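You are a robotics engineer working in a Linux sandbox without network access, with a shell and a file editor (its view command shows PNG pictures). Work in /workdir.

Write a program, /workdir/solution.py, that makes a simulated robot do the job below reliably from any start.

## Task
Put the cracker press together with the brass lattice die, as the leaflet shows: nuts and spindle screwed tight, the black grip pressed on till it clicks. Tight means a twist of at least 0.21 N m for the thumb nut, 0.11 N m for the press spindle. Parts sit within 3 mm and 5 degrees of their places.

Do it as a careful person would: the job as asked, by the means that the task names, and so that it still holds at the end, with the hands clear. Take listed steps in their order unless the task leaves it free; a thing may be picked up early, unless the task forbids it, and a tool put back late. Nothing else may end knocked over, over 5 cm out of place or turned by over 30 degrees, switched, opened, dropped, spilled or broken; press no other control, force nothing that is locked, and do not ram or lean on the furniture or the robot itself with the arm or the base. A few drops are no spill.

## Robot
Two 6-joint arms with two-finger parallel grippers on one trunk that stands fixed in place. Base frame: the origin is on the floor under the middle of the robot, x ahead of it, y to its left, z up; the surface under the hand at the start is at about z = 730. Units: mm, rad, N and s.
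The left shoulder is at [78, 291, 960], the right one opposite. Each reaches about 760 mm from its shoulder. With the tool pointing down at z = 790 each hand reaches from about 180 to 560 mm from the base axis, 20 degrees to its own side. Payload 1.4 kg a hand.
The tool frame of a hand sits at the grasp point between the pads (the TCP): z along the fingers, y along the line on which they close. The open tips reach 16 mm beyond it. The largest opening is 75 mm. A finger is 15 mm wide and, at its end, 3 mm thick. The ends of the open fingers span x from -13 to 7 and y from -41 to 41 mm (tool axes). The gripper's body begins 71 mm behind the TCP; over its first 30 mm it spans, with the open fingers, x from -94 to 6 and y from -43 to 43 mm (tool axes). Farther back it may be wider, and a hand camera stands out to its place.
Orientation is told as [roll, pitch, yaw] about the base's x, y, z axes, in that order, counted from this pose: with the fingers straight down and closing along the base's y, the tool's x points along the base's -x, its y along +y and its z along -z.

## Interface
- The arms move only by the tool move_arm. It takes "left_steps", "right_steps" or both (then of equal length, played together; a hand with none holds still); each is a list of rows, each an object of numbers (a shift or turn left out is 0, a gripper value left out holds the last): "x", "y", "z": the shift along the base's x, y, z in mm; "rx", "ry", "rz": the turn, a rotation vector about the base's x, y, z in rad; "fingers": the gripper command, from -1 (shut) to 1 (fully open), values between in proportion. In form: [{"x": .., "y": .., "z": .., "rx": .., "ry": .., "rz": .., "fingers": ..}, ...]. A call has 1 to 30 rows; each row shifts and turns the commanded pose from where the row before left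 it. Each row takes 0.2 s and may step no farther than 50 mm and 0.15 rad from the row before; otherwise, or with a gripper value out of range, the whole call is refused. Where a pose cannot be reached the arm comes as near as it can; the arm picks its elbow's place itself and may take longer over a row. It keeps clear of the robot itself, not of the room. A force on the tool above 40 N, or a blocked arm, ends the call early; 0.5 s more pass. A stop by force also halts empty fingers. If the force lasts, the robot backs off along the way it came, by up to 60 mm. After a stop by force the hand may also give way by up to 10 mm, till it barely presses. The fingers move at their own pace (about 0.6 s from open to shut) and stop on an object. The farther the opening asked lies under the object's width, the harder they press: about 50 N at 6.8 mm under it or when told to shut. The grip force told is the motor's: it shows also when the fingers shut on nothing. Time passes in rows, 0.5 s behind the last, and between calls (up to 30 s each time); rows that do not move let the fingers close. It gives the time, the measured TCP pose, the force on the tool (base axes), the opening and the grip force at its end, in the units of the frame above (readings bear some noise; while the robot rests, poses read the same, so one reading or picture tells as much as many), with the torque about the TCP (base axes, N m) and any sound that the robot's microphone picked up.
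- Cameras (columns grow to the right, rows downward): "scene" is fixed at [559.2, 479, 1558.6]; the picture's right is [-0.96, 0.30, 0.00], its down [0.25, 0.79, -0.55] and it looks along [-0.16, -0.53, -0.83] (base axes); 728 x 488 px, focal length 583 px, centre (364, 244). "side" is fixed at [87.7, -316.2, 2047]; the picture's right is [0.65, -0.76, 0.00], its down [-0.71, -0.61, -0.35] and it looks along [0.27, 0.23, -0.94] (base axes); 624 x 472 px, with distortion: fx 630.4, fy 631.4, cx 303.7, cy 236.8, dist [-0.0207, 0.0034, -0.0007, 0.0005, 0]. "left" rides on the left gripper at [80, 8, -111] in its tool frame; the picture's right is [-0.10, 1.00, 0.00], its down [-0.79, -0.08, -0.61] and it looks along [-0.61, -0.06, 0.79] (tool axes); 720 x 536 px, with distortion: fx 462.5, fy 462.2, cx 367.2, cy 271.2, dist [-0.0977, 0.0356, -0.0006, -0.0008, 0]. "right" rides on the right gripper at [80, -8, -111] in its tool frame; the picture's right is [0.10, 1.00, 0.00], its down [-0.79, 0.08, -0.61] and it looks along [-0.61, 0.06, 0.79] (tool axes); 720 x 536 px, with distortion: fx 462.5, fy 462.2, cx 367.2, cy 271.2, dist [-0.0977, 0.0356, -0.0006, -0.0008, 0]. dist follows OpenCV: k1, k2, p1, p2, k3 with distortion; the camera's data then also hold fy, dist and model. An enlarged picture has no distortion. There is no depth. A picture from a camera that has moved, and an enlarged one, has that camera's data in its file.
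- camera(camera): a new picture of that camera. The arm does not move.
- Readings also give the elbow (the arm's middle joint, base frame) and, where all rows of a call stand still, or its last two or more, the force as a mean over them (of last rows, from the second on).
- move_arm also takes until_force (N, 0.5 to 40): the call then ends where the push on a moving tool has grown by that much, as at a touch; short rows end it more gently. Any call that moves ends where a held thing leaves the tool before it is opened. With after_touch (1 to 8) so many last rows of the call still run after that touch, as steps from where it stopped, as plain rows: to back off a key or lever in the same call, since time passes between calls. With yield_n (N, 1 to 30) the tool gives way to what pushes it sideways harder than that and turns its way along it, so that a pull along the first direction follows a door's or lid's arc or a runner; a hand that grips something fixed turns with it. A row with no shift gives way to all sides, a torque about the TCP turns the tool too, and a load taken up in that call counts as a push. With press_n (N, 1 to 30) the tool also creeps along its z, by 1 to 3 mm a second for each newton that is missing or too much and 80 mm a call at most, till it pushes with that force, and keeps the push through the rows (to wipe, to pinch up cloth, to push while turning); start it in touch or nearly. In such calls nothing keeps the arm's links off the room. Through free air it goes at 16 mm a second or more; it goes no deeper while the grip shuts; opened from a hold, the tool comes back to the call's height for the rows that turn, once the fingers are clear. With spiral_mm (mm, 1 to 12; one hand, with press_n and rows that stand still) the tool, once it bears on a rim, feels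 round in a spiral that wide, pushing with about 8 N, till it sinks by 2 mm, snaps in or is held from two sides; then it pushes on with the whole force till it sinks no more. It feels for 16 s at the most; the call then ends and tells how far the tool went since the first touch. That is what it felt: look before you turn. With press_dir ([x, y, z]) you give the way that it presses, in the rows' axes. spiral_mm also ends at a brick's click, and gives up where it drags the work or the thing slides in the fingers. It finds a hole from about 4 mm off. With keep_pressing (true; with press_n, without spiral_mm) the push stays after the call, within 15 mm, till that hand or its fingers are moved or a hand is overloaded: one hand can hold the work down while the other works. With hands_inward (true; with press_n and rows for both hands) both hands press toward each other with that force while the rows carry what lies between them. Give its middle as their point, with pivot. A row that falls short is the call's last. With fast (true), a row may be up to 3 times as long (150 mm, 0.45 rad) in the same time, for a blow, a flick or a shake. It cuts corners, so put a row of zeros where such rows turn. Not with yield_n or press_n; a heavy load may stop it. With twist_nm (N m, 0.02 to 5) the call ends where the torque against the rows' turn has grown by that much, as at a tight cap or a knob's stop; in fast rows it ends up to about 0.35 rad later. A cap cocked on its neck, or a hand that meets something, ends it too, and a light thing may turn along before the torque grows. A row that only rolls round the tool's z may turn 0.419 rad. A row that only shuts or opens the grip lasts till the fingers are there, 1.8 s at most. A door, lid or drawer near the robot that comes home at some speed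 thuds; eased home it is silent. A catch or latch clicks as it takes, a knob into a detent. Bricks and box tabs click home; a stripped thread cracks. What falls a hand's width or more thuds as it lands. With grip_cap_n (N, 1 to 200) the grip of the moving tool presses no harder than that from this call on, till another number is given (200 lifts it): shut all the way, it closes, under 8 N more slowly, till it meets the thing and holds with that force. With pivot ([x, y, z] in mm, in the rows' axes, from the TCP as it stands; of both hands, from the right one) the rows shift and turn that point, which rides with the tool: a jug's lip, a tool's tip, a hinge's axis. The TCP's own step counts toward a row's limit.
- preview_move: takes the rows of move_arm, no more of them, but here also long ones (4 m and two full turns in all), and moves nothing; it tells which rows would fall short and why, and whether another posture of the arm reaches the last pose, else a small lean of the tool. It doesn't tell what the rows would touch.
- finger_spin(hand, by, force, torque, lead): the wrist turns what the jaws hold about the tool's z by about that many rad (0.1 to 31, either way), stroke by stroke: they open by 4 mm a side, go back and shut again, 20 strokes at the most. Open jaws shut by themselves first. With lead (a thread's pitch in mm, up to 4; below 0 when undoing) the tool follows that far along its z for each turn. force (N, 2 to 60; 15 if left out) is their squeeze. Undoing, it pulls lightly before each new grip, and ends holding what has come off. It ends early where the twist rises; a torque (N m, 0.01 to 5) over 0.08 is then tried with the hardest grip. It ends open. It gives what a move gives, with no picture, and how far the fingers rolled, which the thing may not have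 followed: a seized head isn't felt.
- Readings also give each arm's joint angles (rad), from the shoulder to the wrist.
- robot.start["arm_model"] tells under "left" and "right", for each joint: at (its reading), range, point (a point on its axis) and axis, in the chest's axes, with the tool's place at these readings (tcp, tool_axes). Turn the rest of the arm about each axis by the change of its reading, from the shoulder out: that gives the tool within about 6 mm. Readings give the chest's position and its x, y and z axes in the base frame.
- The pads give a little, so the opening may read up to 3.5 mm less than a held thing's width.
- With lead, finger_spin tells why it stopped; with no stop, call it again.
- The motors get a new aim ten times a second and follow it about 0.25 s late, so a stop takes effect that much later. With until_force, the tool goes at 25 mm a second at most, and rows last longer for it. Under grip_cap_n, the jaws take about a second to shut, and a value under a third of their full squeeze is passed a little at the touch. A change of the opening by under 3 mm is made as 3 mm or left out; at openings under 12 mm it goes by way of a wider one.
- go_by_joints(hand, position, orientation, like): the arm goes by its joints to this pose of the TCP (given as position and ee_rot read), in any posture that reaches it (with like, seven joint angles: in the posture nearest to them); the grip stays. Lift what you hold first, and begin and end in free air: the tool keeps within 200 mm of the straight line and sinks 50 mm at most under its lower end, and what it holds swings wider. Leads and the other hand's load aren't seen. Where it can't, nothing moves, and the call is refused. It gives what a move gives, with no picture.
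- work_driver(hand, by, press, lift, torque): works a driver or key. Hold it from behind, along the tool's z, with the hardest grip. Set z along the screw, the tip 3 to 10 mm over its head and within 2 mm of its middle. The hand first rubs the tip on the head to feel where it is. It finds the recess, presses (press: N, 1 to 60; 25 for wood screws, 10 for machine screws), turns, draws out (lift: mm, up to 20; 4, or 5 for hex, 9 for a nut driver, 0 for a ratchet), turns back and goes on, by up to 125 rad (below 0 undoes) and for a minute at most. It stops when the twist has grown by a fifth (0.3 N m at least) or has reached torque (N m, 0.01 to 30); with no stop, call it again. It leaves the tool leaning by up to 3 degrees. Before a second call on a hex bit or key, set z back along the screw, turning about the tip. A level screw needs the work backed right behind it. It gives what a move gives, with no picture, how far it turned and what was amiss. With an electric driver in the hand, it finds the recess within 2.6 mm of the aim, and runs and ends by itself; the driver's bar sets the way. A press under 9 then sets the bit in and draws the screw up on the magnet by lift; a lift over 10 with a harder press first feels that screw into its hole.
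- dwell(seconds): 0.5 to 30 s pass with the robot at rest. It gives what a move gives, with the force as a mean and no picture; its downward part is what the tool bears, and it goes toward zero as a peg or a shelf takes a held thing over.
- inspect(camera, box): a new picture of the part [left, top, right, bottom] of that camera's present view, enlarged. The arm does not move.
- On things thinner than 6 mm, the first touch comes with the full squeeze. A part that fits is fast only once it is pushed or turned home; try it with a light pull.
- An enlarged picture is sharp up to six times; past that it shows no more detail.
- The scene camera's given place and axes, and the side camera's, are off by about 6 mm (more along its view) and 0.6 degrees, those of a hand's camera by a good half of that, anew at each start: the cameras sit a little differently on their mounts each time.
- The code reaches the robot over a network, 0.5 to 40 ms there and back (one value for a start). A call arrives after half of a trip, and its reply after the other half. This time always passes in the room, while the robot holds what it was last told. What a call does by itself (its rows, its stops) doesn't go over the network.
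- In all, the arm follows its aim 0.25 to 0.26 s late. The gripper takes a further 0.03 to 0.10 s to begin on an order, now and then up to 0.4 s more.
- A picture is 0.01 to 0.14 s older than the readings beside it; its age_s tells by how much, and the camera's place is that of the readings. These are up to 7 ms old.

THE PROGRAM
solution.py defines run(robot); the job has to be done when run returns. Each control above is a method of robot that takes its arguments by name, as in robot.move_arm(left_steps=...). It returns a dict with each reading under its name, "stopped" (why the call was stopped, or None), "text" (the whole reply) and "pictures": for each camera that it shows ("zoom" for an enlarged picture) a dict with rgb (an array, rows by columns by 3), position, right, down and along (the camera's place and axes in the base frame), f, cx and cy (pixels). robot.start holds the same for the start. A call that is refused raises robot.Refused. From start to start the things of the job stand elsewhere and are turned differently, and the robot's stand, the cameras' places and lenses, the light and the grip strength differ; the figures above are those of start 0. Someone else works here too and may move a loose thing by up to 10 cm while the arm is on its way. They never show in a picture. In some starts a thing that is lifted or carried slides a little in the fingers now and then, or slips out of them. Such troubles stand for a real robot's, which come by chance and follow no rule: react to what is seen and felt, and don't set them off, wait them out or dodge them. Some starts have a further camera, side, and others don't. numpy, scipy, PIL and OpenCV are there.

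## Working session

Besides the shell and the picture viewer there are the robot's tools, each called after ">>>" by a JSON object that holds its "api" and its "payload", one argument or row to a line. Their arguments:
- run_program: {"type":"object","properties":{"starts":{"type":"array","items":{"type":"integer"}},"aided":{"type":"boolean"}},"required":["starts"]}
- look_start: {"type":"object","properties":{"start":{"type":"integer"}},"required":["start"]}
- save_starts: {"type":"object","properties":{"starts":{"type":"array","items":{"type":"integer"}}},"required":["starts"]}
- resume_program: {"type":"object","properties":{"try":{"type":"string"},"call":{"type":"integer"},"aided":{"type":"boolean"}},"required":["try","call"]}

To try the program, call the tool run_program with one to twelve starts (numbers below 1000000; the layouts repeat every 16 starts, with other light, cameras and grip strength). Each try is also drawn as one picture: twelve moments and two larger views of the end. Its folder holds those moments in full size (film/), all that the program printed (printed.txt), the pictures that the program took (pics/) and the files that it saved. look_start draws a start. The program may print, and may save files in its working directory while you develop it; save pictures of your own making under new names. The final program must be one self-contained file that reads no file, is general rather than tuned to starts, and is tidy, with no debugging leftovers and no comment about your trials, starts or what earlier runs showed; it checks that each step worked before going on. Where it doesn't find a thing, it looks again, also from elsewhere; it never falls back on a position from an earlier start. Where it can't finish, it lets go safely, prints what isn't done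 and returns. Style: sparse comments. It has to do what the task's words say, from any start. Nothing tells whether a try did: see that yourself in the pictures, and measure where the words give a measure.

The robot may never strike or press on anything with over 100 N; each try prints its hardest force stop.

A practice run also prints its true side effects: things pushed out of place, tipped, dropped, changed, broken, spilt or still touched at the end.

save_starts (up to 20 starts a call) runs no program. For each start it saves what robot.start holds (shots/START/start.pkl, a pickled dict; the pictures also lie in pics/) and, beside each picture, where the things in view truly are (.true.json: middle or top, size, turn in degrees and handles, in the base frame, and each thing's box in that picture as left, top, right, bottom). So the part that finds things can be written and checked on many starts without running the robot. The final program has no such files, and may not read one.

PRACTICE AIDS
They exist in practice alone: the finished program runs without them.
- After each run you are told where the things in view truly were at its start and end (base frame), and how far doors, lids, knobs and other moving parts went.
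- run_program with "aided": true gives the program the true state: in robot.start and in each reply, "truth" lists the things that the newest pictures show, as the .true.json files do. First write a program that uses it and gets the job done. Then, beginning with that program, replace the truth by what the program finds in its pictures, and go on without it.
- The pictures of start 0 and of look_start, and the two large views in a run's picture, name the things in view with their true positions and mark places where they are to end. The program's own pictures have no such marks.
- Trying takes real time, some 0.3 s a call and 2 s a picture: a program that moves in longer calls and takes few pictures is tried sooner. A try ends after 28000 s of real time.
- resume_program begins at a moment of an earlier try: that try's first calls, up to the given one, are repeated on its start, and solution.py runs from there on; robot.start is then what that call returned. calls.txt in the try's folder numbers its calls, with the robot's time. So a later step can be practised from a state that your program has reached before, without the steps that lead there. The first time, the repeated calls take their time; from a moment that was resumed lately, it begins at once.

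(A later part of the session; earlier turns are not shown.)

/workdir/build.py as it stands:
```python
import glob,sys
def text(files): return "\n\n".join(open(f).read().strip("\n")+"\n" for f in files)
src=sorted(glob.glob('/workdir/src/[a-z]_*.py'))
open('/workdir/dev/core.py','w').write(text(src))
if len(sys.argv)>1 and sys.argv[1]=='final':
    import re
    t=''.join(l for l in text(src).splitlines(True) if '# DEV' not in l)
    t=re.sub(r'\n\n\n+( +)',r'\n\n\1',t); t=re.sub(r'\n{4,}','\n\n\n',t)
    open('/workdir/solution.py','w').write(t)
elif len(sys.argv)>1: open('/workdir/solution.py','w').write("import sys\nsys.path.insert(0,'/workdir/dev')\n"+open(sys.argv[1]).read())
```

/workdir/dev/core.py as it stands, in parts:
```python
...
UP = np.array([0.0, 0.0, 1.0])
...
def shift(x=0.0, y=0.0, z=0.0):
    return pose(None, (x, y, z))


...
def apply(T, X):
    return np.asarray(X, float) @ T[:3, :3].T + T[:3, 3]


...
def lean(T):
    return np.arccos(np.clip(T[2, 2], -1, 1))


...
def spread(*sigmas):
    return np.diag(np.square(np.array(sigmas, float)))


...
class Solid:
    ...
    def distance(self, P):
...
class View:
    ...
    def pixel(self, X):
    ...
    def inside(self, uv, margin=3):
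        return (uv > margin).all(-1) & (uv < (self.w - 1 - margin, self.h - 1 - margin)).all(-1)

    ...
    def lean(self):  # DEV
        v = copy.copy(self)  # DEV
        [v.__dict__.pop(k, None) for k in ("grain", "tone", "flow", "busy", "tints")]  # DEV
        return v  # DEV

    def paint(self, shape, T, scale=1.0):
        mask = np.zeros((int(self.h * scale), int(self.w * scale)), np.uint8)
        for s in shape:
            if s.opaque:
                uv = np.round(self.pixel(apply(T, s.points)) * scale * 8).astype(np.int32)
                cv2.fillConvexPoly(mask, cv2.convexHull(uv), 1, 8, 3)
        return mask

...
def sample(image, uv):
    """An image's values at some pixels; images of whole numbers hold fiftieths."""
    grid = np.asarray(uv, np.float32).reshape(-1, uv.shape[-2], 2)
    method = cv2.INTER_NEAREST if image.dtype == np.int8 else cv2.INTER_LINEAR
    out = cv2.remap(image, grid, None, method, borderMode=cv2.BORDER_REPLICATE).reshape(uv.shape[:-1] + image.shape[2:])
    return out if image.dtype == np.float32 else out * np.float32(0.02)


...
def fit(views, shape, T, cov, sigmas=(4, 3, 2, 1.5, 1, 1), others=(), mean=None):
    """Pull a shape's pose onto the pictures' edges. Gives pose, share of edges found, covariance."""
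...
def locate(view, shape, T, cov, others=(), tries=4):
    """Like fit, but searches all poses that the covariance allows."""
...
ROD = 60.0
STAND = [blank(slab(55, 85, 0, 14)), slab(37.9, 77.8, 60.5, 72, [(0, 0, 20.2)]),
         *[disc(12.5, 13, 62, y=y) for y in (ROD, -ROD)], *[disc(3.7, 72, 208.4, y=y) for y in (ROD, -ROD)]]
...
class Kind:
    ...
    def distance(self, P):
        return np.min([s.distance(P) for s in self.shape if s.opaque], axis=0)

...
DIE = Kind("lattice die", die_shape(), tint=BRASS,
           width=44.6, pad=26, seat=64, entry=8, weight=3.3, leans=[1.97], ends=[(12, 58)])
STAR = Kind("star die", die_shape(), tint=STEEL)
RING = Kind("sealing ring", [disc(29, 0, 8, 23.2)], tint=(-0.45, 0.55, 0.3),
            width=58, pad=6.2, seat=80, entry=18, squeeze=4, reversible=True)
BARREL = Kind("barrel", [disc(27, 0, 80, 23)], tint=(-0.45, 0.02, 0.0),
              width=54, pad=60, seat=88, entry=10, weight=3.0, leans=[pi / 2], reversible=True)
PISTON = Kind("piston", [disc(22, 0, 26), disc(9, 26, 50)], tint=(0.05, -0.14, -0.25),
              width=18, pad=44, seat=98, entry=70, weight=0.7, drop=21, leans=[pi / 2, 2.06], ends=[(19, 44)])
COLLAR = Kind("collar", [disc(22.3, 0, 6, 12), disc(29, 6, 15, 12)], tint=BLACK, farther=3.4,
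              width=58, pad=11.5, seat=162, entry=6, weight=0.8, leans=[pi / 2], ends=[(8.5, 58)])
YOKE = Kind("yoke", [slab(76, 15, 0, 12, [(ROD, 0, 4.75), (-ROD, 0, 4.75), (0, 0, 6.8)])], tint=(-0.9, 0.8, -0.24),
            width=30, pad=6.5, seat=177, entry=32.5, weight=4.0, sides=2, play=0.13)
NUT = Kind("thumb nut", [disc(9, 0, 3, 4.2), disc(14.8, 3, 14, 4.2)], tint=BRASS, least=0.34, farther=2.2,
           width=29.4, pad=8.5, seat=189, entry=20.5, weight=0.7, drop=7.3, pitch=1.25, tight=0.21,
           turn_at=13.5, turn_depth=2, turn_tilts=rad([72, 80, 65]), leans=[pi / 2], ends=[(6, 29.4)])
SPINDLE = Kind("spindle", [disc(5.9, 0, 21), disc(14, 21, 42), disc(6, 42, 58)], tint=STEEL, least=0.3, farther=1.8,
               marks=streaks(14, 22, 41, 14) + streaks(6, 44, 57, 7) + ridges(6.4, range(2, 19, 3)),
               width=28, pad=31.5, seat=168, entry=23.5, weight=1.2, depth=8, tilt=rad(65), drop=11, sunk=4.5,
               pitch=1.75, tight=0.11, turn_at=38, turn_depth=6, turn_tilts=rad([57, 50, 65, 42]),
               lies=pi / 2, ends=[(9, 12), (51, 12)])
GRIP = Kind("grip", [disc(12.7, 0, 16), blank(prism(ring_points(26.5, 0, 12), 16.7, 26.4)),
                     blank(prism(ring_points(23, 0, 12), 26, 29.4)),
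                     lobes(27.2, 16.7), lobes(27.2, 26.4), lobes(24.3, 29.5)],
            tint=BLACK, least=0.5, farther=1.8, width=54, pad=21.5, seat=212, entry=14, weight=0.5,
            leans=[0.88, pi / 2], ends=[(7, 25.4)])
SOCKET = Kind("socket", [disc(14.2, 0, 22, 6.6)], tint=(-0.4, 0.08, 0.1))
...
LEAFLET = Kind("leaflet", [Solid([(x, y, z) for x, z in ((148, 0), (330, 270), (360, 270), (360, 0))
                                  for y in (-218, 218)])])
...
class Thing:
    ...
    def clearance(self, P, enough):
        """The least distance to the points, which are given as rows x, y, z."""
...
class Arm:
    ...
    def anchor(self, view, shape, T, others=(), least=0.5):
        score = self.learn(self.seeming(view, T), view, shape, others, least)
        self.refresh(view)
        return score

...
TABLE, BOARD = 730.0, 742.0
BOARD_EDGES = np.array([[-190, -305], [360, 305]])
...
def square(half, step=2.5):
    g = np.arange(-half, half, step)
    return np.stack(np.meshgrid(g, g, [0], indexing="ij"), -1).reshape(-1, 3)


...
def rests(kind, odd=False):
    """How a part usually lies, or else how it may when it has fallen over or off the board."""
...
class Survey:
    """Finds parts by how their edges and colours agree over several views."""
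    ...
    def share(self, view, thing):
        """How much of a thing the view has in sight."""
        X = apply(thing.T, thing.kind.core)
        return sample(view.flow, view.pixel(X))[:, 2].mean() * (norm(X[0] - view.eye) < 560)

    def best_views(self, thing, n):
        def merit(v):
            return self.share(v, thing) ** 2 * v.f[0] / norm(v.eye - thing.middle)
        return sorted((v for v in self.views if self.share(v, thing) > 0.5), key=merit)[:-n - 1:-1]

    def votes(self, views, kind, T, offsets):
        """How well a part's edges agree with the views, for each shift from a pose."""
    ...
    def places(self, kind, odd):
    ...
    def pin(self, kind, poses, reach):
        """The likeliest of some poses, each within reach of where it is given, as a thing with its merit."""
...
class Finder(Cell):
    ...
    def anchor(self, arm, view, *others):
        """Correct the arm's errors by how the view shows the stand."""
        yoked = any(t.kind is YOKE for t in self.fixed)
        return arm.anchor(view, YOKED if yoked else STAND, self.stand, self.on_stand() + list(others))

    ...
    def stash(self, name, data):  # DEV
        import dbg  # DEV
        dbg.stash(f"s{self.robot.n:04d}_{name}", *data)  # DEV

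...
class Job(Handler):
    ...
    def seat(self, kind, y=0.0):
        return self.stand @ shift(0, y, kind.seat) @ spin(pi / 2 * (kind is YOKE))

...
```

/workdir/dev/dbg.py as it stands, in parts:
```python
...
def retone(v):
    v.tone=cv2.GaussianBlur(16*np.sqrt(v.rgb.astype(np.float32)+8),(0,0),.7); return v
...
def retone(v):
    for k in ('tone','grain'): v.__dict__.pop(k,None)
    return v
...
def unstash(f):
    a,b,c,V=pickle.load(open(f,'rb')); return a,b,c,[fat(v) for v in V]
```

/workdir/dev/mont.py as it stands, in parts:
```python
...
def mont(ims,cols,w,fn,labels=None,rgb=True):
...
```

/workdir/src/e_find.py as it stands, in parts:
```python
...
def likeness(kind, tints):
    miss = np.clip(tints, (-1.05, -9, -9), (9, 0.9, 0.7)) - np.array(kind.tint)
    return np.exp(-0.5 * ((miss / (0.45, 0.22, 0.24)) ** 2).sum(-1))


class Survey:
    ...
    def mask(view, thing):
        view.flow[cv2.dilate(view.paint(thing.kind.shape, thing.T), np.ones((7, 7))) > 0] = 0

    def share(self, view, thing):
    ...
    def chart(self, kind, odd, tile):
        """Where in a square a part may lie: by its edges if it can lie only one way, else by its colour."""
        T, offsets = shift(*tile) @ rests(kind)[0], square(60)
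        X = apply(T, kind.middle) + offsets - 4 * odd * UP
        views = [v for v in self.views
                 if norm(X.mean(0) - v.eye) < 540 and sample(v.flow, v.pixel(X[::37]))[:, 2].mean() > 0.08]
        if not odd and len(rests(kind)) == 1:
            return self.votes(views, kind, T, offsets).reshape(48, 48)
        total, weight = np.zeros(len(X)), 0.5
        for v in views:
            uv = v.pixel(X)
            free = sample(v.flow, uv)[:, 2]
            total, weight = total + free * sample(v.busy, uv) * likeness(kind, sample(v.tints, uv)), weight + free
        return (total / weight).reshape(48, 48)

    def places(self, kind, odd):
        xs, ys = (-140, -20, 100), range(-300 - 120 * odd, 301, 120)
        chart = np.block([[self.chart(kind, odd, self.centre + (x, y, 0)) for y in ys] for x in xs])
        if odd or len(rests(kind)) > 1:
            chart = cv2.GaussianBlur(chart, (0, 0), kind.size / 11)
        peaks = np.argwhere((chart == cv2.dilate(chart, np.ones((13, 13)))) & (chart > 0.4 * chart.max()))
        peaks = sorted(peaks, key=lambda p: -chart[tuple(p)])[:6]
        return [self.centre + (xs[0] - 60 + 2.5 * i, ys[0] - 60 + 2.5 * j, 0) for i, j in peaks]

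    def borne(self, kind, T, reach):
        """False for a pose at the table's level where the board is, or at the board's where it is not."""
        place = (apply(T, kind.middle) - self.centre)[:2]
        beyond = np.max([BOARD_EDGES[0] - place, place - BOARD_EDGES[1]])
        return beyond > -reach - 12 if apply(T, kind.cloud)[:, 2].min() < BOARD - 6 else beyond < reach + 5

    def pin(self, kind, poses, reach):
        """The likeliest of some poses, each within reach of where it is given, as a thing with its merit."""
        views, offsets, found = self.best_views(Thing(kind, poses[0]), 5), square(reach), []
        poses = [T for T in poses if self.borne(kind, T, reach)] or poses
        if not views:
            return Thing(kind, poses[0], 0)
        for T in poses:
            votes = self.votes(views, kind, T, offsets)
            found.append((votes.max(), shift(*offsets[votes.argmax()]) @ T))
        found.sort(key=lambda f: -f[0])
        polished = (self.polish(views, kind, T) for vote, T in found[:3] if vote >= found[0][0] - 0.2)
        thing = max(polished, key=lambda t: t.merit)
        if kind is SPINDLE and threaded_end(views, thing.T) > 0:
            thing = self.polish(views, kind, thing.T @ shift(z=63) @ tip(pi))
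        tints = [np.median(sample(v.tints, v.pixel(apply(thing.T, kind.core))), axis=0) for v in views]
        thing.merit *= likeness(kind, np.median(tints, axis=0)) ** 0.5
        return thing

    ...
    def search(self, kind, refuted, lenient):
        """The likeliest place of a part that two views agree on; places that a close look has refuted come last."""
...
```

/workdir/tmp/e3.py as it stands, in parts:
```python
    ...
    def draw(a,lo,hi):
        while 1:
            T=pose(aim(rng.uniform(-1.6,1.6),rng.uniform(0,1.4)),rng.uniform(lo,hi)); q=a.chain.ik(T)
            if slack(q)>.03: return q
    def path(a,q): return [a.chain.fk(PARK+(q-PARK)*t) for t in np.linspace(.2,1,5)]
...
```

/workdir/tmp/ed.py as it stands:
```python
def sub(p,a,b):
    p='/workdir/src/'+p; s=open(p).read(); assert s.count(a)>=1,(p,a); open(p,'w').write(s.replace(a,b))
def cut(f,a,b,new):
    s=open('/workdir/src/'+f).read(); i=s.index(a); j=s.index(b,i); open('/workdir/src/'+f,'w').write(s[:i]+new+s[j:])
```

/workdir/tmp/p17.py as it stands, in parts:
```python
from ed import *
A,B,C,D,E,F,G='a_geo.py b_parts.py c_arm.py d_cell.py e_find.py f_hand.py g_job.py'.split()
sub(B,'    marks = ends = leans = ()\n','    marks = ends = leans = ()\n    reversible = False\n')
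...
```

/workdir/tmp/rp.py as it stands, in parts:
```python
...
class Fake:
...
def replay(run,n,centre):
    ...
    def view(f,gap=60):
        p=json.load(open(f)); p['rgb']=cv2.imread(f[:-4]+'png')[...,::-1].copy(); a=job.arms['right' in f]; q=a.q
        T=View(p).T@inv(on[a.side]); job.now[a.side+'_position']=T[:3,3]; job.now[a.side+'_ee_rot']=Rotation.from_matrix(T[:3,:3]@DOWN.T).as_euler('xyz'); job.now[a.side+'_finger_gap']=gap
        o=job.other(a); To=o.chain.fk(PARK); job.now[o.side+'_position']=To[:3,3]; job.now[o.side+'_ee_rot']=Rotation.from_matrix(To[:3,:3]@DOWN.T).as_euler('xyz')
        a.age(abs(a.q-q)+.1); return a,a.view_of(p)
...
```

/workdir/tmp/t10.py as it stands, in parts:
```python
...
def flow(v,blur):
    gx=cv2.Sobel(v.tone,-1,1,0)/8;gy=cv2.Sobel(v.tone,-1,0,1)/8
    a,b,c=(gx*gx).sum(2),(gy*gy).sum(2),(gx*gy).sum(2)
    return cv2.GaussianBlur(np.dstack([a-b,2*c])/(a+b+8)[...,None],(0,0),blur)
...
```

```bash
cd /workdir/tmp; cat > t46.py <<'E'
from rp import *
n=int(sys.argv[1]); c=eval(sys.argv[2]); job,pics,view,calls=replay('059',n,c); st=job.stand
stack=[Thing(k,job.seat(k)) for k in (DIE,RING,BARREL,COLLAR)]; yoked=False
for i,f in pics[2:]:
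    a,v=view(f); oth=[(t.kind.shape,t.T) for t in stack] if i>150 else []
    if not v.inside(v.pixel(apply(st,[[0,0,170]])),40).all() and i>60: continue
    s=a.anchor(v,STAND,st,oth)
    if i<200 or s<.5: continue
    y=Thing(YOKE,job.seat(YOKE)); Ty,sy,_=locate(v,YOKE.shape,y.T,spread(1,1,1,.01,.01,.01),[(STAND,st)]+oth)
    hide=[(STAND,st)]+([(YOKE.shape,Ty)] if sy>.5 else [])
    Tc,sc,_=locate(v,COLLAR.shape,stack[3].T,spread(1.5,1.5,.3,.005,.005,.001),hide+oth[:3])
    Tb,sb,_=locate(v,BARREL.shape,stack[2].T,spread(1,1,.3,.015,.015,.001),hide+[oth[3]])
    if sc<.4: continue
    d=stack[3].middle-v.eye; h=atan2(d[1],d[0]); lat=np.array([-sin(h),cos(h),0])
    print(i,a.side[0],f'head {np.degrees(h):.0f} st {s:.2f} yoke {sy:.2f}',f'collar {sc:.2f} lat {(Tc[:3,3]-stack[3].T[:3,3])@lat:.1f} dep {(Tc[:3,3]-stack[3].T[:3,3])@np.cross(lat,UP):.1f}',f'barrel {sb:.2f} foot {(Tb[:3,3]-stack[2].T[:3,3])@lat:.1f} top {(apply(Tb,80*UP)-apply(stack[2].T,80*UP))@lat:.1f}',flush=True)
E
python3 t46.py 131 "(485,25)" > o1.txt 2>&1 & python3 t46.py 144 "(485,-75)" > o2.txt 2>&1; wait; wc -l o1.txt o2.txt; awk 'NR<14||NR%3==0' o1.txt | head -50; echo; awk 'NR%5==1' o2.txt | head -40
```

```text
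   23 o1.txt
  101 o2.txt
  124 total
226 l head -42 st 0.72 yoke 0.20 collar 0.61 lat 0.6 dep 0.9 barrel 0.70 foot 0.3 top 0.6
228 l head -42 st 0.72 yoke 0.21 collar 0.53 lat -0.1 dep 1.1 barrel 0.69 foot 0.3 top 0.6
232 l head -42 st 0.68 yoke 0.21 collar 0.53 lat 0.7 dep -0.0 barrel 0.73 foot 0.4 top 0.4
268 r head 16 st 0.80 yoke 0.18 collar 0.79 lat 0.6 dep -0.4 barrel 0.78 foot 0.9 top 0.8
273 r head 16 st 0.68 yoke 0.18 collar 0.76 lat 0.5 dep 0.2 barrel 0.76 foot 0.8 top 0.8
276 r head 16 st 0.70 yoke 0.69 collar 0.48 lat 0.4 dep -0.3 barrel 0.76 foot 0.8 top 0.7
314 l head -50 st 0.57 yoke 0.74 collar 0.57 lat 0.6 dep 1.2 barrel 0.43 foot 0.1 top 0.4
321 l head -51 st 0.52 yoke 0.69 collar 0.49 lat 0.5 dep 1.3 barrel 0.62 foot 0.1 top -0.1
323 l head -51 st 0.52 yoke 0.65 collar 0.62 lat 0.8 dep 1.0 barrel 0.61 foot 0.2 top -0.2
329 l head -34 st 0.69 yoke 0.52 collar 0.56 lat 0.4 dep 1.4 barrel 0.64 foot 0.4 top 0.4
513 r head 50 st 0.55 yoke 0.62 collar 0.62 lat -0.6 dep 1.6 barrel 0.63 foot 0.5 top 0.7
520 r head 49 st 0.56 yoke 0.57 collar 0.67 lat -0.5 dep 1.8 barrel 0.58 foot 0.5 top 0.9
522 r head 49 st 0.58 yoke 0.62 collar 0.66 lat -0.4 dep 1.9 barrel 0.71 foot 0.6 top 0.5
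681 r head 39 st 0.72 yoke 0.57 collar 0.42 lat 1.7 dep 0.0 barrel 0.64 foot 0.6 top 0.9
812 r head 39 st 0.72 yoke 0.57 collar 0.41 lat 1.8 dep -0.5 barrel 0.74 foot 0.8 top 0.9
1120 l head -29 st 0.51 yoke 0.57 collar 0.49 lat 2.0 dep 1.3 barrel 0.78 foot 0.7 top 1.2

236 l head -50 st 0.67 yoke 0.20 collar 0.66 lat 0.4 dep 1.1 barrel 0.68 foot -0.3 top -0.2
280 l head -62 st 0.81 yoke 0.18 collar 0.73 lat 1.5 dep -0.2 barrel 0.81 foot 0.0 top -0.2
326 r head 88 st 0.65 yoke 0.04 collar 0.51 lat -0.4 dep 0.6 barrel 0.63 foot 0.3 top 0.3
378 l head -62 st 0.78 yoke 0.20 collar 0.71 lat 1.6 dep -0.2 barrel 0.86 foot -0.0 top -0.2
418 r head 39 st 0.72 yoke 0.21 collar 0.62 lat 0.7 dep 1.2 barrel 0.65 foot -0.0 top -0.3
466 r head 29 st 0.81 yoke 0.17 collar 0.40 lat 0.6 dep 0.7 barrel 0.74 foot -0.1 top -0.3
512 r head 86 st 0.69 yoke 0.09 collar 0.61 lat -0.2 dep 0.9 barrel 0.59 foot 0.4 top 0.3
559 l head -42 st 0.84 yoke 0.22 collar 0.82 lat 1.3 dep -0.0 barrel 0.77 foot -0.2 top 0.0
608 r head 86 st 0.69 yoke 0.09 collar 0.64 lat -0.3 dep 0.9 barrel 0.68 foot 0.3 top 0.2
655 l head -42 st 0.83 yoke 0.22 collar 0.81 lat 1.3 dep -0.1 barrel 0.75 foot -0.1 top -0.0
694 l head -1 st 0.81 yoke 0.34 collar 0.65 lat 0.7 dep -0.4 barrel 0.73 foot -0.4 top -0.2
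746 r head 7 st 0.77 yoke 0.12 collar 0.55 lat 1.3 dep 0.6 barrel 0.69 foot -0.0 top -0.2
789 l head -2 st 0.81 yoke 0.16 collar 0.66 lat 0.8 dep -0.4 barrel 0.70 foot -0.4 top -0.6
841 r head 8 st 0.76 yoke 0.14 collar 0.50 lat 1.1 dep 0.6 barrel 0.69 foot -0.1 top -0.3
875 l head -20 st 0.80 yoke 0.24 collar 0.57 lat 1.6 dep 0.3 barrel 0.80 foot -0.3 top -0.4
960 l head -33 st 0.77 yoke 0.14 collar 0.62 lat 1.4 dep 0.7 barrel 0.81 foot -0.6 top -0.1
1023 r head 14 st 0.58 yoke 0.70 collar 0.52 lat 0.4 dep -0.7 barrel 0.00 foot 0.0 top 0.0
1228 r head 46 st 0.53 yoke 0.55 collar 0.66 lat 1.2 dep -0.2 barrel 0.71 foot 0.0 top 0.1
1479 l head -41 st 0.76 yoke 0.67 collar 0.69 lat -1.1 dep -0.4 barrel 0.78 foot -0.2 top -0.2
1683 l head -62 st 0.79 yoke 0.71 collar 0.63 lat -1.0 dep -0.4 barrel 0.82 foot -0.3 top -0.3
2000 r head 29 st 0.76 yoke 0.50 collar 0.81 lat 1.1 dep 0.5 barrel 0.73 foot 0.1 top -0.2
```

```bash
cd /workdir/tmp; ls ../runs/059_start144/film; python3 - <<'E'
from rp import *
fs=sorted(glob.glob('/workdir/runs/059_start144/film/*.png'))
ims=[cv2.imread(f)[...,::-1] for f in fs[2:8]]; print(ims[0].shape)
mont(ims,3,520,'/workdir/tmp/a.png',[os.path.basename(f) for f in fs[2:8]])
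E
```

```text
00_0s.png
01_88s.png
02_144s.png
03_290s.png
04_577s.png
05_799s.png
06_1115s.png
07_1382s.png
08_1890s.png
09_2584s.png
10_2864s.png
11_3255s.png
(400, 640, 3)
```

View /workdir/tmp/a.png

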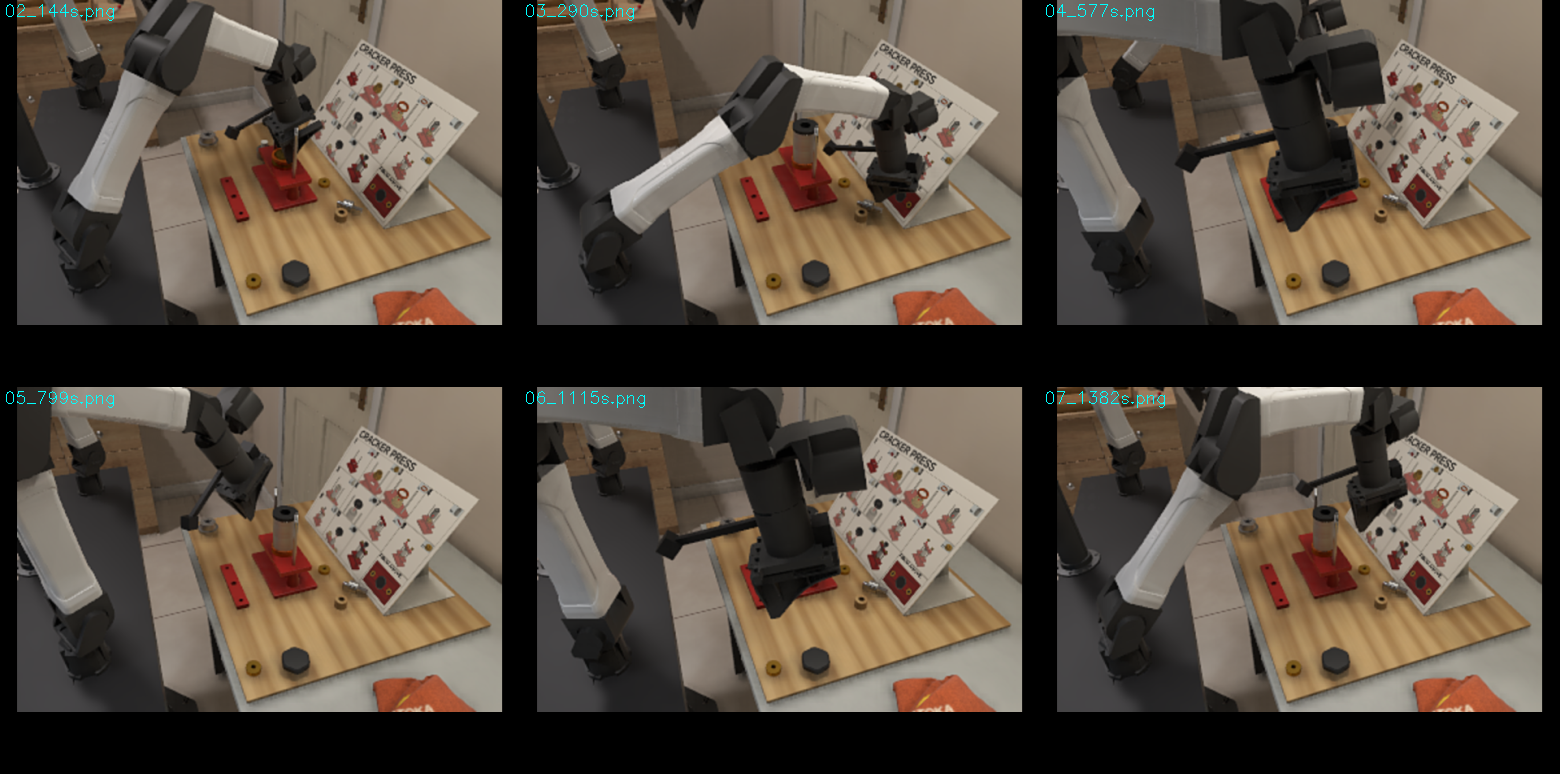

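```bash
cd /workdir/tmp; cat > t47.py <<'E'
from rp import *
n=int(sys.argv[1]); c=eval(sys.argv[2]); lo,hi=int(sys.argv[3]),int(sys.argv[4]); job,pics,view,calls=replay('059',n,c); st=job.stand
job.fixed+=[Thing(k,job.seat(k)) for k in (DIE,RING,BARREL,PISTON,COLLAR)]
full=job.fixed+([Thing(YOKE,job.seat(YOKE))]+[Thing(NUT,job.seat(NUT,y)) for y in (ROD,-ROD)])*(n==129); base=job.fixed[:2]
V=[]
for i,f in pics[2:]:
    if 50<i<lo-60 or i>hi: continue
    job.fixed=base if i<=50 else full
    a,v=view(f,int(sys.argv[5])); s=job.anchor(a,v)
    if i>=lo: V.append(v); print(i,a.side[0],round(s,2),end='; ')
stash(f'/workdir/tmp/sv{n}_{lo}',st,job.fixed,[],V)
E
grep -n go_by ../runs/059_start129/calls.txt | tail -3; python3 t47.py 129 "(485,25)" 1440 1600 20 > o1.txt 2>&1 & python3 t47.py 144 "(485,-75)" 385 500 20 > o2.txt 2>&1; wait; cat o1.txt; echo; cat o2.txt
```

```text
803:803 1361.6 s go_by_joints
821:821 1387.5 s go_by_joints
855:855 1440.8 s go_by_joints
1440 l 0.69; 1442 l 0.0; 1444 l 0.53; 1447 r 0.69; 1449 r 0.76; 1451 r 0.67; 1453 r 0.63; 1455 r 0.7; 1457 r 0.0; 1459 r 0.0; 1461 r 0.76; 1464 l 0.67; 1467 r 0.69; 1470 l 0.65; 1473 r 0.6; 1476 l 0.65; 1479 r 0.73; 1482 l 0.52; 1484 l 0.61; 1486 l 0.69; 1488 l 0.59; 1491 r 0.56; 1493 r 0.78; 1495 r 0.74; 1497 r 0.65; 1501 l 0.63; 1503 l 0.54; 1505 l 0.0; 1507 l 0.66; 1509 l 0.38; 1511 l 0.0; 1513 l 0.0; 1515 l 0.72; 1518 r 0.67; 1520 r 0.67; 1522 r 0.74; 1524 r 0.62; 1526 r 0.68; 1528 r 0.7; 1530 r 0.24; 1532 r 0.73; 1535 l 0.54; 1537 l 0.04; 1539 l 0.62; 1541 l 0.58; 1543 l 0.63; 1545 l 0.7; 1547 l 0.0; 1549 l 0.54; 1552 r 0.71; 1554 r 0.74; 1556 r 0.65; 1558 r 0.61; 1560 r 0.72; 1562 r 0.0; 1564 r 0.0; 1566 r 0.76; 
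386 r 0.69; 388 r 0.61; 391 l 0.58; 393 l 0.76; 395 l 0.0; 397 l 0.82; 400 l 0.47; 402 l 0.0; 404 l 0.0; 406 l 0.7; 409 r 0.74; 411 r 0.76; 413 r 0.68; 415 r 0.68; 418 r 0.73; 420 r 0.77; 422 r 0.0; 424 r 0.63; 427 l 0.55; 429 l 0.75; 431 l 0.49; 434 l 0.55; 436 l 0.62; 438 l 0.06; 440 l 0.75; 442 l 0.58; 445 r 0.81; 447 r 0.53; 449 r 0.0; 451 r 0.75; 453 r 0.56; 456 r 0.0; 458 r 0.0; 460 r 0.77; 463 l 0.78; 466 r 0.85; 470 l 0.49; 472 l 0.48; 474 l 0.74; 476 l 0.72; 479 r 0.47; 481 r 0.81; 483 r 0.7; 485 r 0.63; 488 l 0.56; 490 l 0.76; 492 l 0.0; 494 l 0.8; 497 l 0.46; 499 l 0.0; 
```

```bash
cd /workdir/tmp; cat > t48.py <<'E'
from rp import *
ims=[]
for f,p,sl in (('sv129_1440',(134,-81,14),slice(15,23)),('sv144_385',(128,-133,14),slice(36,44))):
    st,fixed,_,V=unstash(f'/workdir/tmp/{f}.pkl'); c=st[:3,3]; p=c+p
    for name,views in (('first 8',V[sl]),('all',V[sl.start:] if f[2:5]=='129' else V[:36])):
        S=Survey([retone(v) for v in views],c,fixed); print(f,name,'places',[np.round(x-c)[:2].astype(int).tolist() for x in S.places(SPINDLE,False)])
        t=S.pin(SPINDLE,[shift(*p[:2],BOARD)@T for T in rests(SPINDLE)],26)
        print('   ',round(float(t.merit),2),np.round(t.middle-c),np.round(t.T[:3,2],2),[round(float(S.share(v,t)),2) for v in S.best_views(t,5)],'leaflet',fixed[1].clearance(apply(t.T,SPINDLE.cloud).T,50))
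        vs=S.best_views(t,5)
        if vs: print('    vote',S.votes(vs,SPINDLE,t.T,square(2.1,1)).max(),[round(fit([v],SPINDLE.shape,t.T,spread(1.5,1.5,1,.02,.02,.03),(3,2,1.5,1))[1],2) for v in vs],'tint',np.round(np.median([np.median(sample(v.tints,v.pixel(apply(t.T,SPINDLE.core))),axis=0) for v in vs],axis=0),2))
    for v in sorted(views,key=lambda v:-S.share(v,t)/norm(v.eye-p))[:4]:
        w=retone(v.lean()); w.rgb=(v.rgb*(.6+.4*(v.flow[...,2:]>0))).astype(np.uint8)
        im=draw(w,[(SPINDLE.shape,t.T)],3,None,.8); x,y=(v.pixel(t.middle)*3).astype(int); ims.append(im[max(y-250,0):y+250,max(x-250,0):x+250])
mont(ims,4,380,'/workdir/tmp/a.png',['']*9)
E
python3 t48.py
```

```text
sv129_1440 first 8 places [[158, 105], [-200, -138], [158, 318], [-200, -205], [-200, 105], [-152, 235]]
    0.0 [134. -81.  14.] [1. 0. 0.] [] leaflet -7.965730000000022
sv129_1440 all places [[-148, 245], [-200, -170], [158, 105], [85, 320], [-62, 318], [-200, 222]]
    0.37 [132. -80.  14.] [-0.4   0.92 -0.  ] [0.74, 0.75, 0.6, 0.65, 0.57] leaflet 5.706935050780842
    vote 0.4191230132234141 [0.39, 0.42, 0.5, 0.27, 0.41] tint [-0.44 -0.04 -0.22]
sv144_385 first 8 places [[-28, 322], [-200, 200], [-200, -72], [45, 358], [-200, -135], [-200, -212]]
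    0.38 [ 129. -122.   14.] [-0.54  0.84  0.  ] [0.66, 0.67] leaflet 5.11306514038084
    vote 0.5283912267440405 [0.32, 0.39] tint [-0.46 -0.08 -0.21]
sv144_385 all places [[-150, 248], [-200, 220], [-200, -28], [-200, -245], [62, 318], [-42, 322]]
    0.5 [ 132. -118.   14.] [-0.71  0.7   0.  ] [0.68, 0.57, 0.58, 0.53] leaflet -1.2088895424835329
    vote 0.490026887582273 [0.57, 0.45, 0.53, 0.62] tint [-0.19 -0.14 -0.28]
```

View /workdir/tmp/a.png

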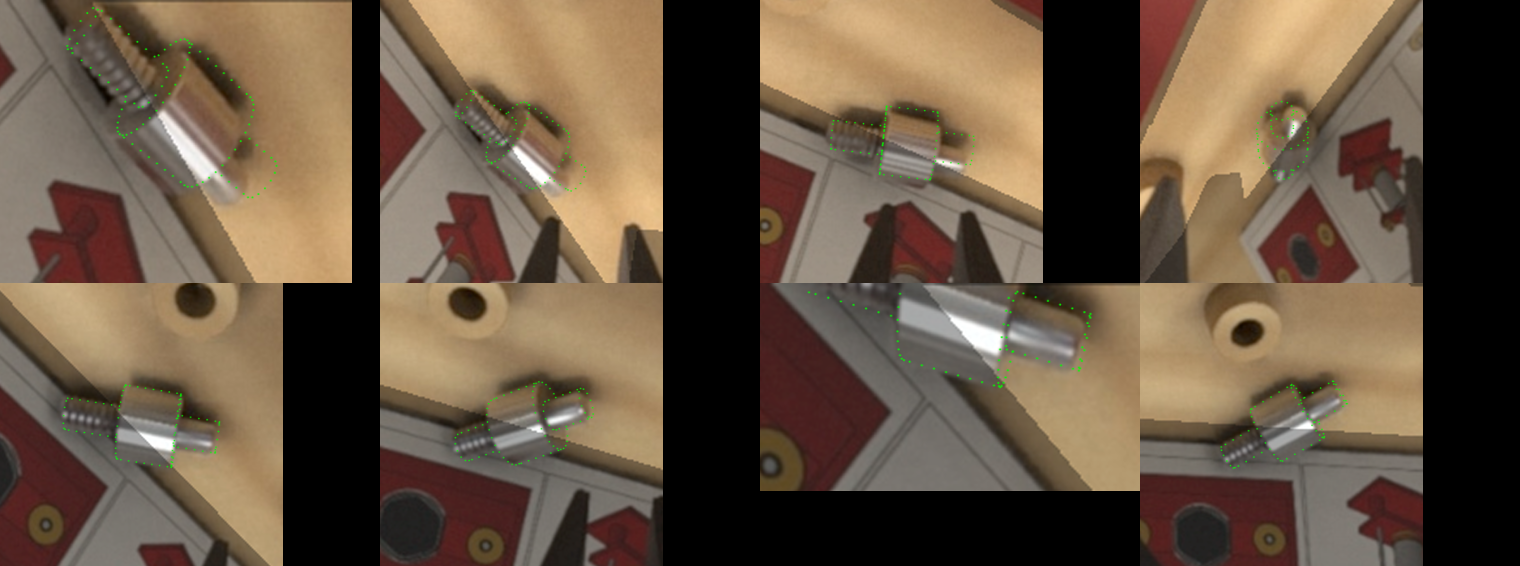

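```bash
cd /workdir; cp -r src src_bak11; cd tmp; python3 - <<'E'
from ed import *
sub('e_find.py','''        view.flow[cv2.dilate(view.paint(thing.kind.shape, thing.T), np.ones((7, 7))) > 0] = 0
''','''        T = shift(32 * (thing.kind is LEAFLET)) @ thing.T  # what lies at the leaflet's foot shows in front of it
        view.flow[cv2.dilate(view.paint(thing.kind.shape, T), np.ones((7, 7))) > 0] = 0
''')
cut('e_find.py','''        if not odd and len(rests(kind)) == 1:
            return self.votes''','''    def places(self''','''        possible = (LEAFLET.distance(X - self.centre) > 4) & (odd | (self.beyond(X) < 5))
        if not odd and len(rests(kind)) == 1:
            return (possible * self.votes(views, kind, T, offsets)).reshape(48, 48)
        total, weight = np.zeros(len(X)), 0.5
        for v in views:
            uv = v.pixel(X)
            free = sample(v.flow, uv)[:, 2]
            total, weight = total + free * sample(v.busy, uv) * likeness(kind, sample(v.tints, uv)), weight + free
        return (possible * total / weight).reshape(48, 48)

''')
cut('e_find.py','''    def borne(self''','''    def pin(self''','''    def beyond(self, X):
        """How far points are outside the board's edges."""
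        place = (X - self.centre)[..., :2]
        return np.maximum(BOARD_EDGES[0] - place, place - BOARD_EDGES[1]).max(-1)

    def borne(self, kind, T, reach):
        """False for a pose at the table's level where the board is, or at the board's where it is not."""
        beyond = self.beyond(apply(T, kind.middle))
        return beyond > -reach - 12 if apply(T, kind.cloud)[:, 2].min() < BOARD - 6 else beyond < reach + 5

''')
E
cd ..; python3 build.py; cd tmp; cat > t49.py <<'E'
from rp import *
ims=[]
for f,sls in (('sv129_1440',(slice(15,23),slice(15,39),slice(15,99))),('sv144_385',(slice(36,44),slice(0,36)))):
    st,fixed,_,V=unstash(f'/workdir/tmp/{f}.pkl'); c=st[:3,3]
    for sl in sls:
        S=Survey([retone(v) for v in V[sl]],c,fixed)
        for k in (STAR,GRIP,SOCKET)+((YOKE,NUT,NUT) if '144' in f else ()): S.search(k,(),False)
        print(f,sl,len(S.known)-len(fixed),'places',[np.round(x-c)[:2].astype(int).tolist() for x in S.places(SPINDLE,False)])
        chart=np.block([[S.chart(SPINDLE,False,c+(x,y,0)) for y in range(-300,301,120)] for x in (-140,-20,100)]); chart=cv2.GaussianBlur(chart,(0,0),58/11)
        ims.append(np.dstack([np.clip(chart*255/chart.max(),0,255).astype(np.uint8)]*3))
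        t=S.search(SPINDLE,(),False); print('   ',t and (round(float(t.merit),2),np.round(t.middle-c),np.round(t.T[:3,2],2)))
mont(ims,3,500,'/workdir/tmp/a.png',['']*9)
E
python3 t49.py
```

```text
sv129_1440 slice(15, 23, None) 3 places [[150, -98], [158, 135], [158, 188], [158, 5], [145, -178], [-2, -290]]
    None
sv129_1440 slice(15, 39, None) 3 places [[148, -80], [158, 62], [155, 148], [152, -155], [115, 298]]
    (0.44, array([136., -80.,  14.]), array([-0.22,  0.98,  0.  ]))
sv129_1440 slice(15, 99, None) 3 places [[148, -72], [158, 52], [158, 145]]
    None
sv144_385 slice(36, 44, None) 6 places [[142, -115], [158, -8], [152, 148]]
    (0.46, array([ 133., -118.,   14.]), array([-0.66,  0.75,  0.  ]))
sv144_385 slice(0, 36, None) 5 places [[142, -115], [158, -10], [148, 168]]
    (0.41, array([ 133., -118.,   14.]), array([-0.7 ,  0.72,  0.  ]))
```

View /workdir/tmp/a.png

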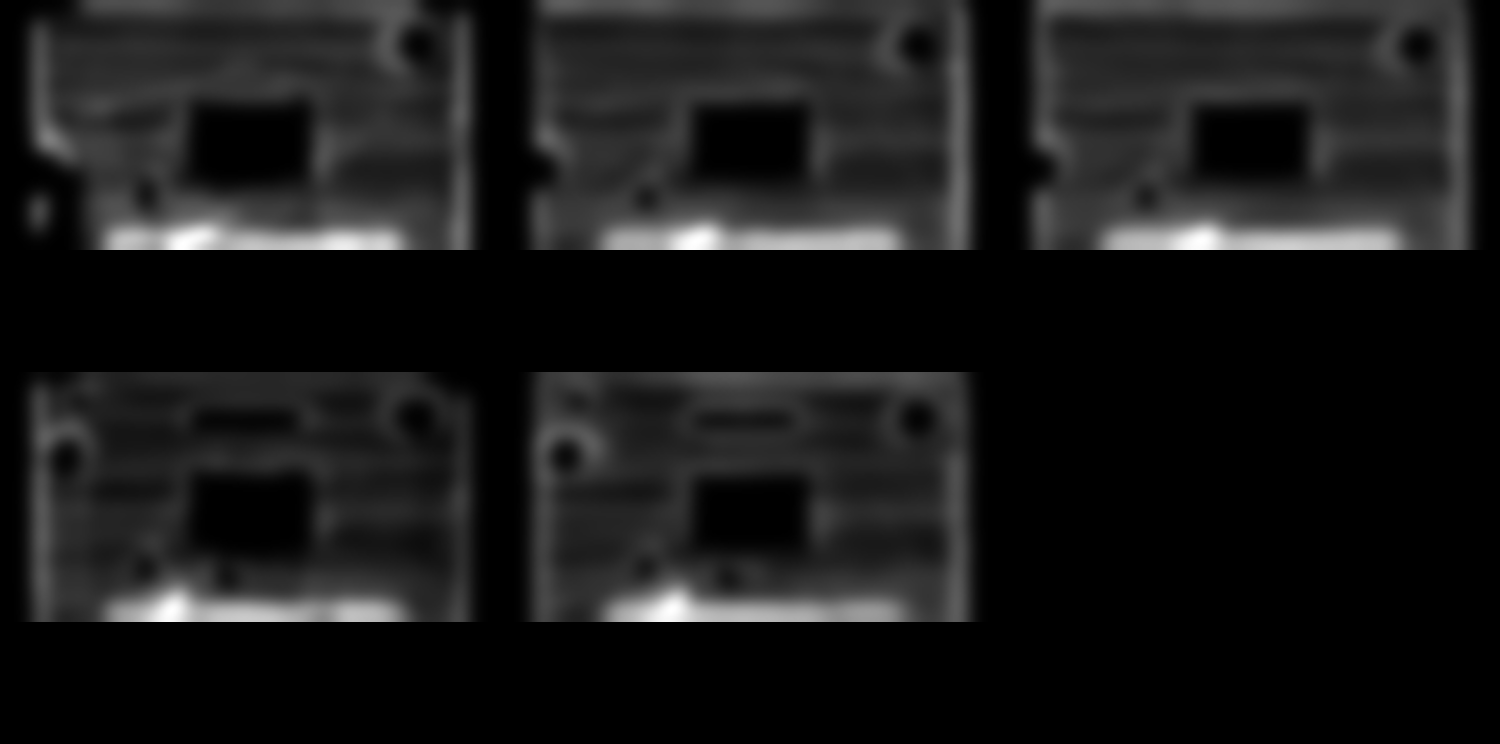

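```bash
cd /workdir/tmp; python3 - <<'E'
from ed import *
sub('e_find.py','''        possible = (LEAFLET.distance(X - self.centre) > 4) & (odd | (self.beyond(X) < 5))
''','''        possible = LEAFLET.distance(X - self.centre) > min(kind.high - kind.middle) + 2
        possible &= odd | (self.beyond(X) < 5)
''')
E
cd ..; python3 build.py; cd tmp; python3 t49.py
```

```text
sv129_1440 slice(15, 23, None) 3 places [[130, -68], [-2, -290], [135, 300], [122, -172], [-38, 302], [-180, 205]]
    (0.31, array([135., -80.,  14.]), array([-0.24,  0.97,  0.  ]))
sv129_1440 slice(15, 39, None) 3 places [[130, -65], [115, 298], [2, 300], [-2, -292], [-35, 300], [-200, -270]]
    (0.46, array([136., -80.,  14.]), array([-0.24,  0.97,  0.  ]))
sv129_1440 slice(15, 99, None) 3 places [[128, -65], [-5, -292], [-200, -282], [128, 295], [-65, 298], [-200, -12]]
    (0.43, array([136., -80.,  14.]), array([-0.23,  0.97,  0.  ]))
sv144_385 slice(36, 44, None) 6 places [[125, -108], [-108, -295], [35, -300], [95, -300], [-5, -300], [130, 145]]
    (0.36, array([ 131., -120.,   14.]), array([-0.61,  0.79,  0.  ]))
sv144_385 slice(0, 36, None) 5 places [[125, -110], [140, 295], [-100, -230], [-110, -292], [-200, -25], [-200, 228]]
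    (0.46, array([ 131., -119.,   14.]), array([-0.69,  0.72,  0.  ]))
```

View /workdir/tmp/a.png

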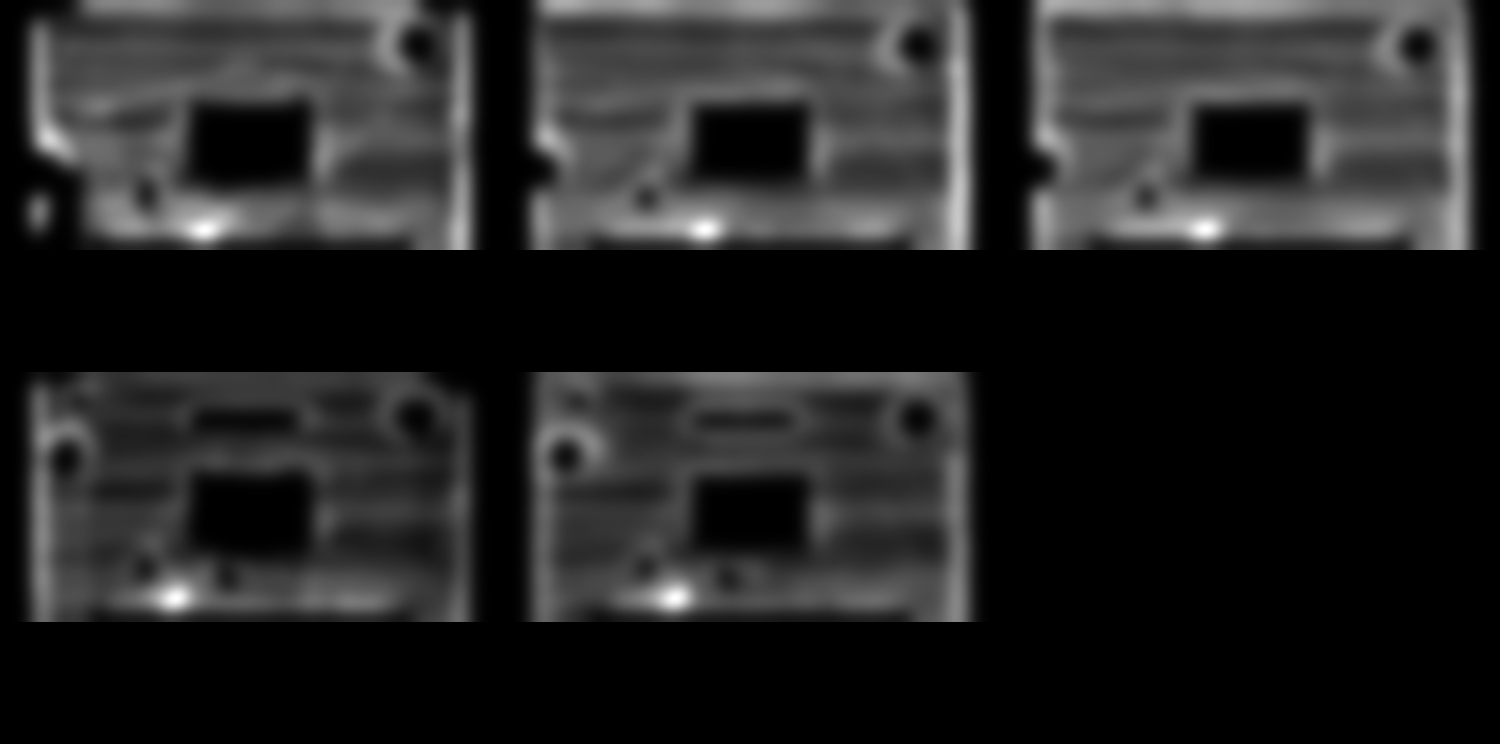

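```bash
cd /workdir; ls; ls src tmp | head -150; wc -l solution.py src/*.py
```

```text
build.py
dev
pics
runs
shots
solution.py
src
src_bak1
src_bak10
src_bak11
src_bak2
src_bak3
src_bak4
src_bak5
src_bak6
src_bak7
src_bak8
src_bak9
start0
tmp
src:
a_geo.py
b_parts.py
c_arm.py
d_cell.py
e_find.py
f_hand.py
g_job.py

tmp:
a.png
b.png
ba.pkl
ba2.pkl
ctx.sh
e1.py
e10.py
e11.py
e12.py
e13.py
e14.py
e2.py
e3.py
e4.py
e5.py
e6.py
e7.py
e8.py
e9.py
ed.py
final_v1.py
final_v2.py
final_v3.py
lint.py
m0.png
m1.png
m2.png
m3.png
o1
o1.txt
o2.txt
o35.txt
o37.txt
o39.txt
oldcore.py
p1.py
p10.py
p11.py
p12.py
p13.py
p14.py
p15.py
p16.py
p17.py
p2.py
p3.py
p4.py
p5.py
p6.py
p7.py
p8.py
p9.py
pc.py
ringstat.py
rp.py
s.py
st.py
st2.py
sv129_1440.pkl
sv144_385.pkl
t1.py
t10.py
t11.py
t12.py
t13.py
t14.py
t15.py
t16.py
t17.py
t18.py
t19.py
t2.py
t20.py
t21.py
t22.py
t23.py
t24.py
t25.py
t26.py
t27.py
t28.py
t3.py
t30.py
t31.py
t32.py
t33.py
t34.py
t35.py
t36.py
t37.py
t38.py
t39.py
t4.py
t40.py
t41.py
t42.py
t43.py
t44.py
t45.py
t46.py
t47.py
t48.py
t49.py
t5.py
t6.py
t7.py
t8.py
t9.py
tiltstat.py
tl.sh
whole.py
x.py
x_start3
  2115 solution.py
   431 src/a_geo.py
   129 src/b_parts.py
   332 src/c_arm.py
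   252 src/d_cell.py
   400 src/e_find.py
   297 src/f_hand.py
   340 src/g_job.py
  4296 total
```

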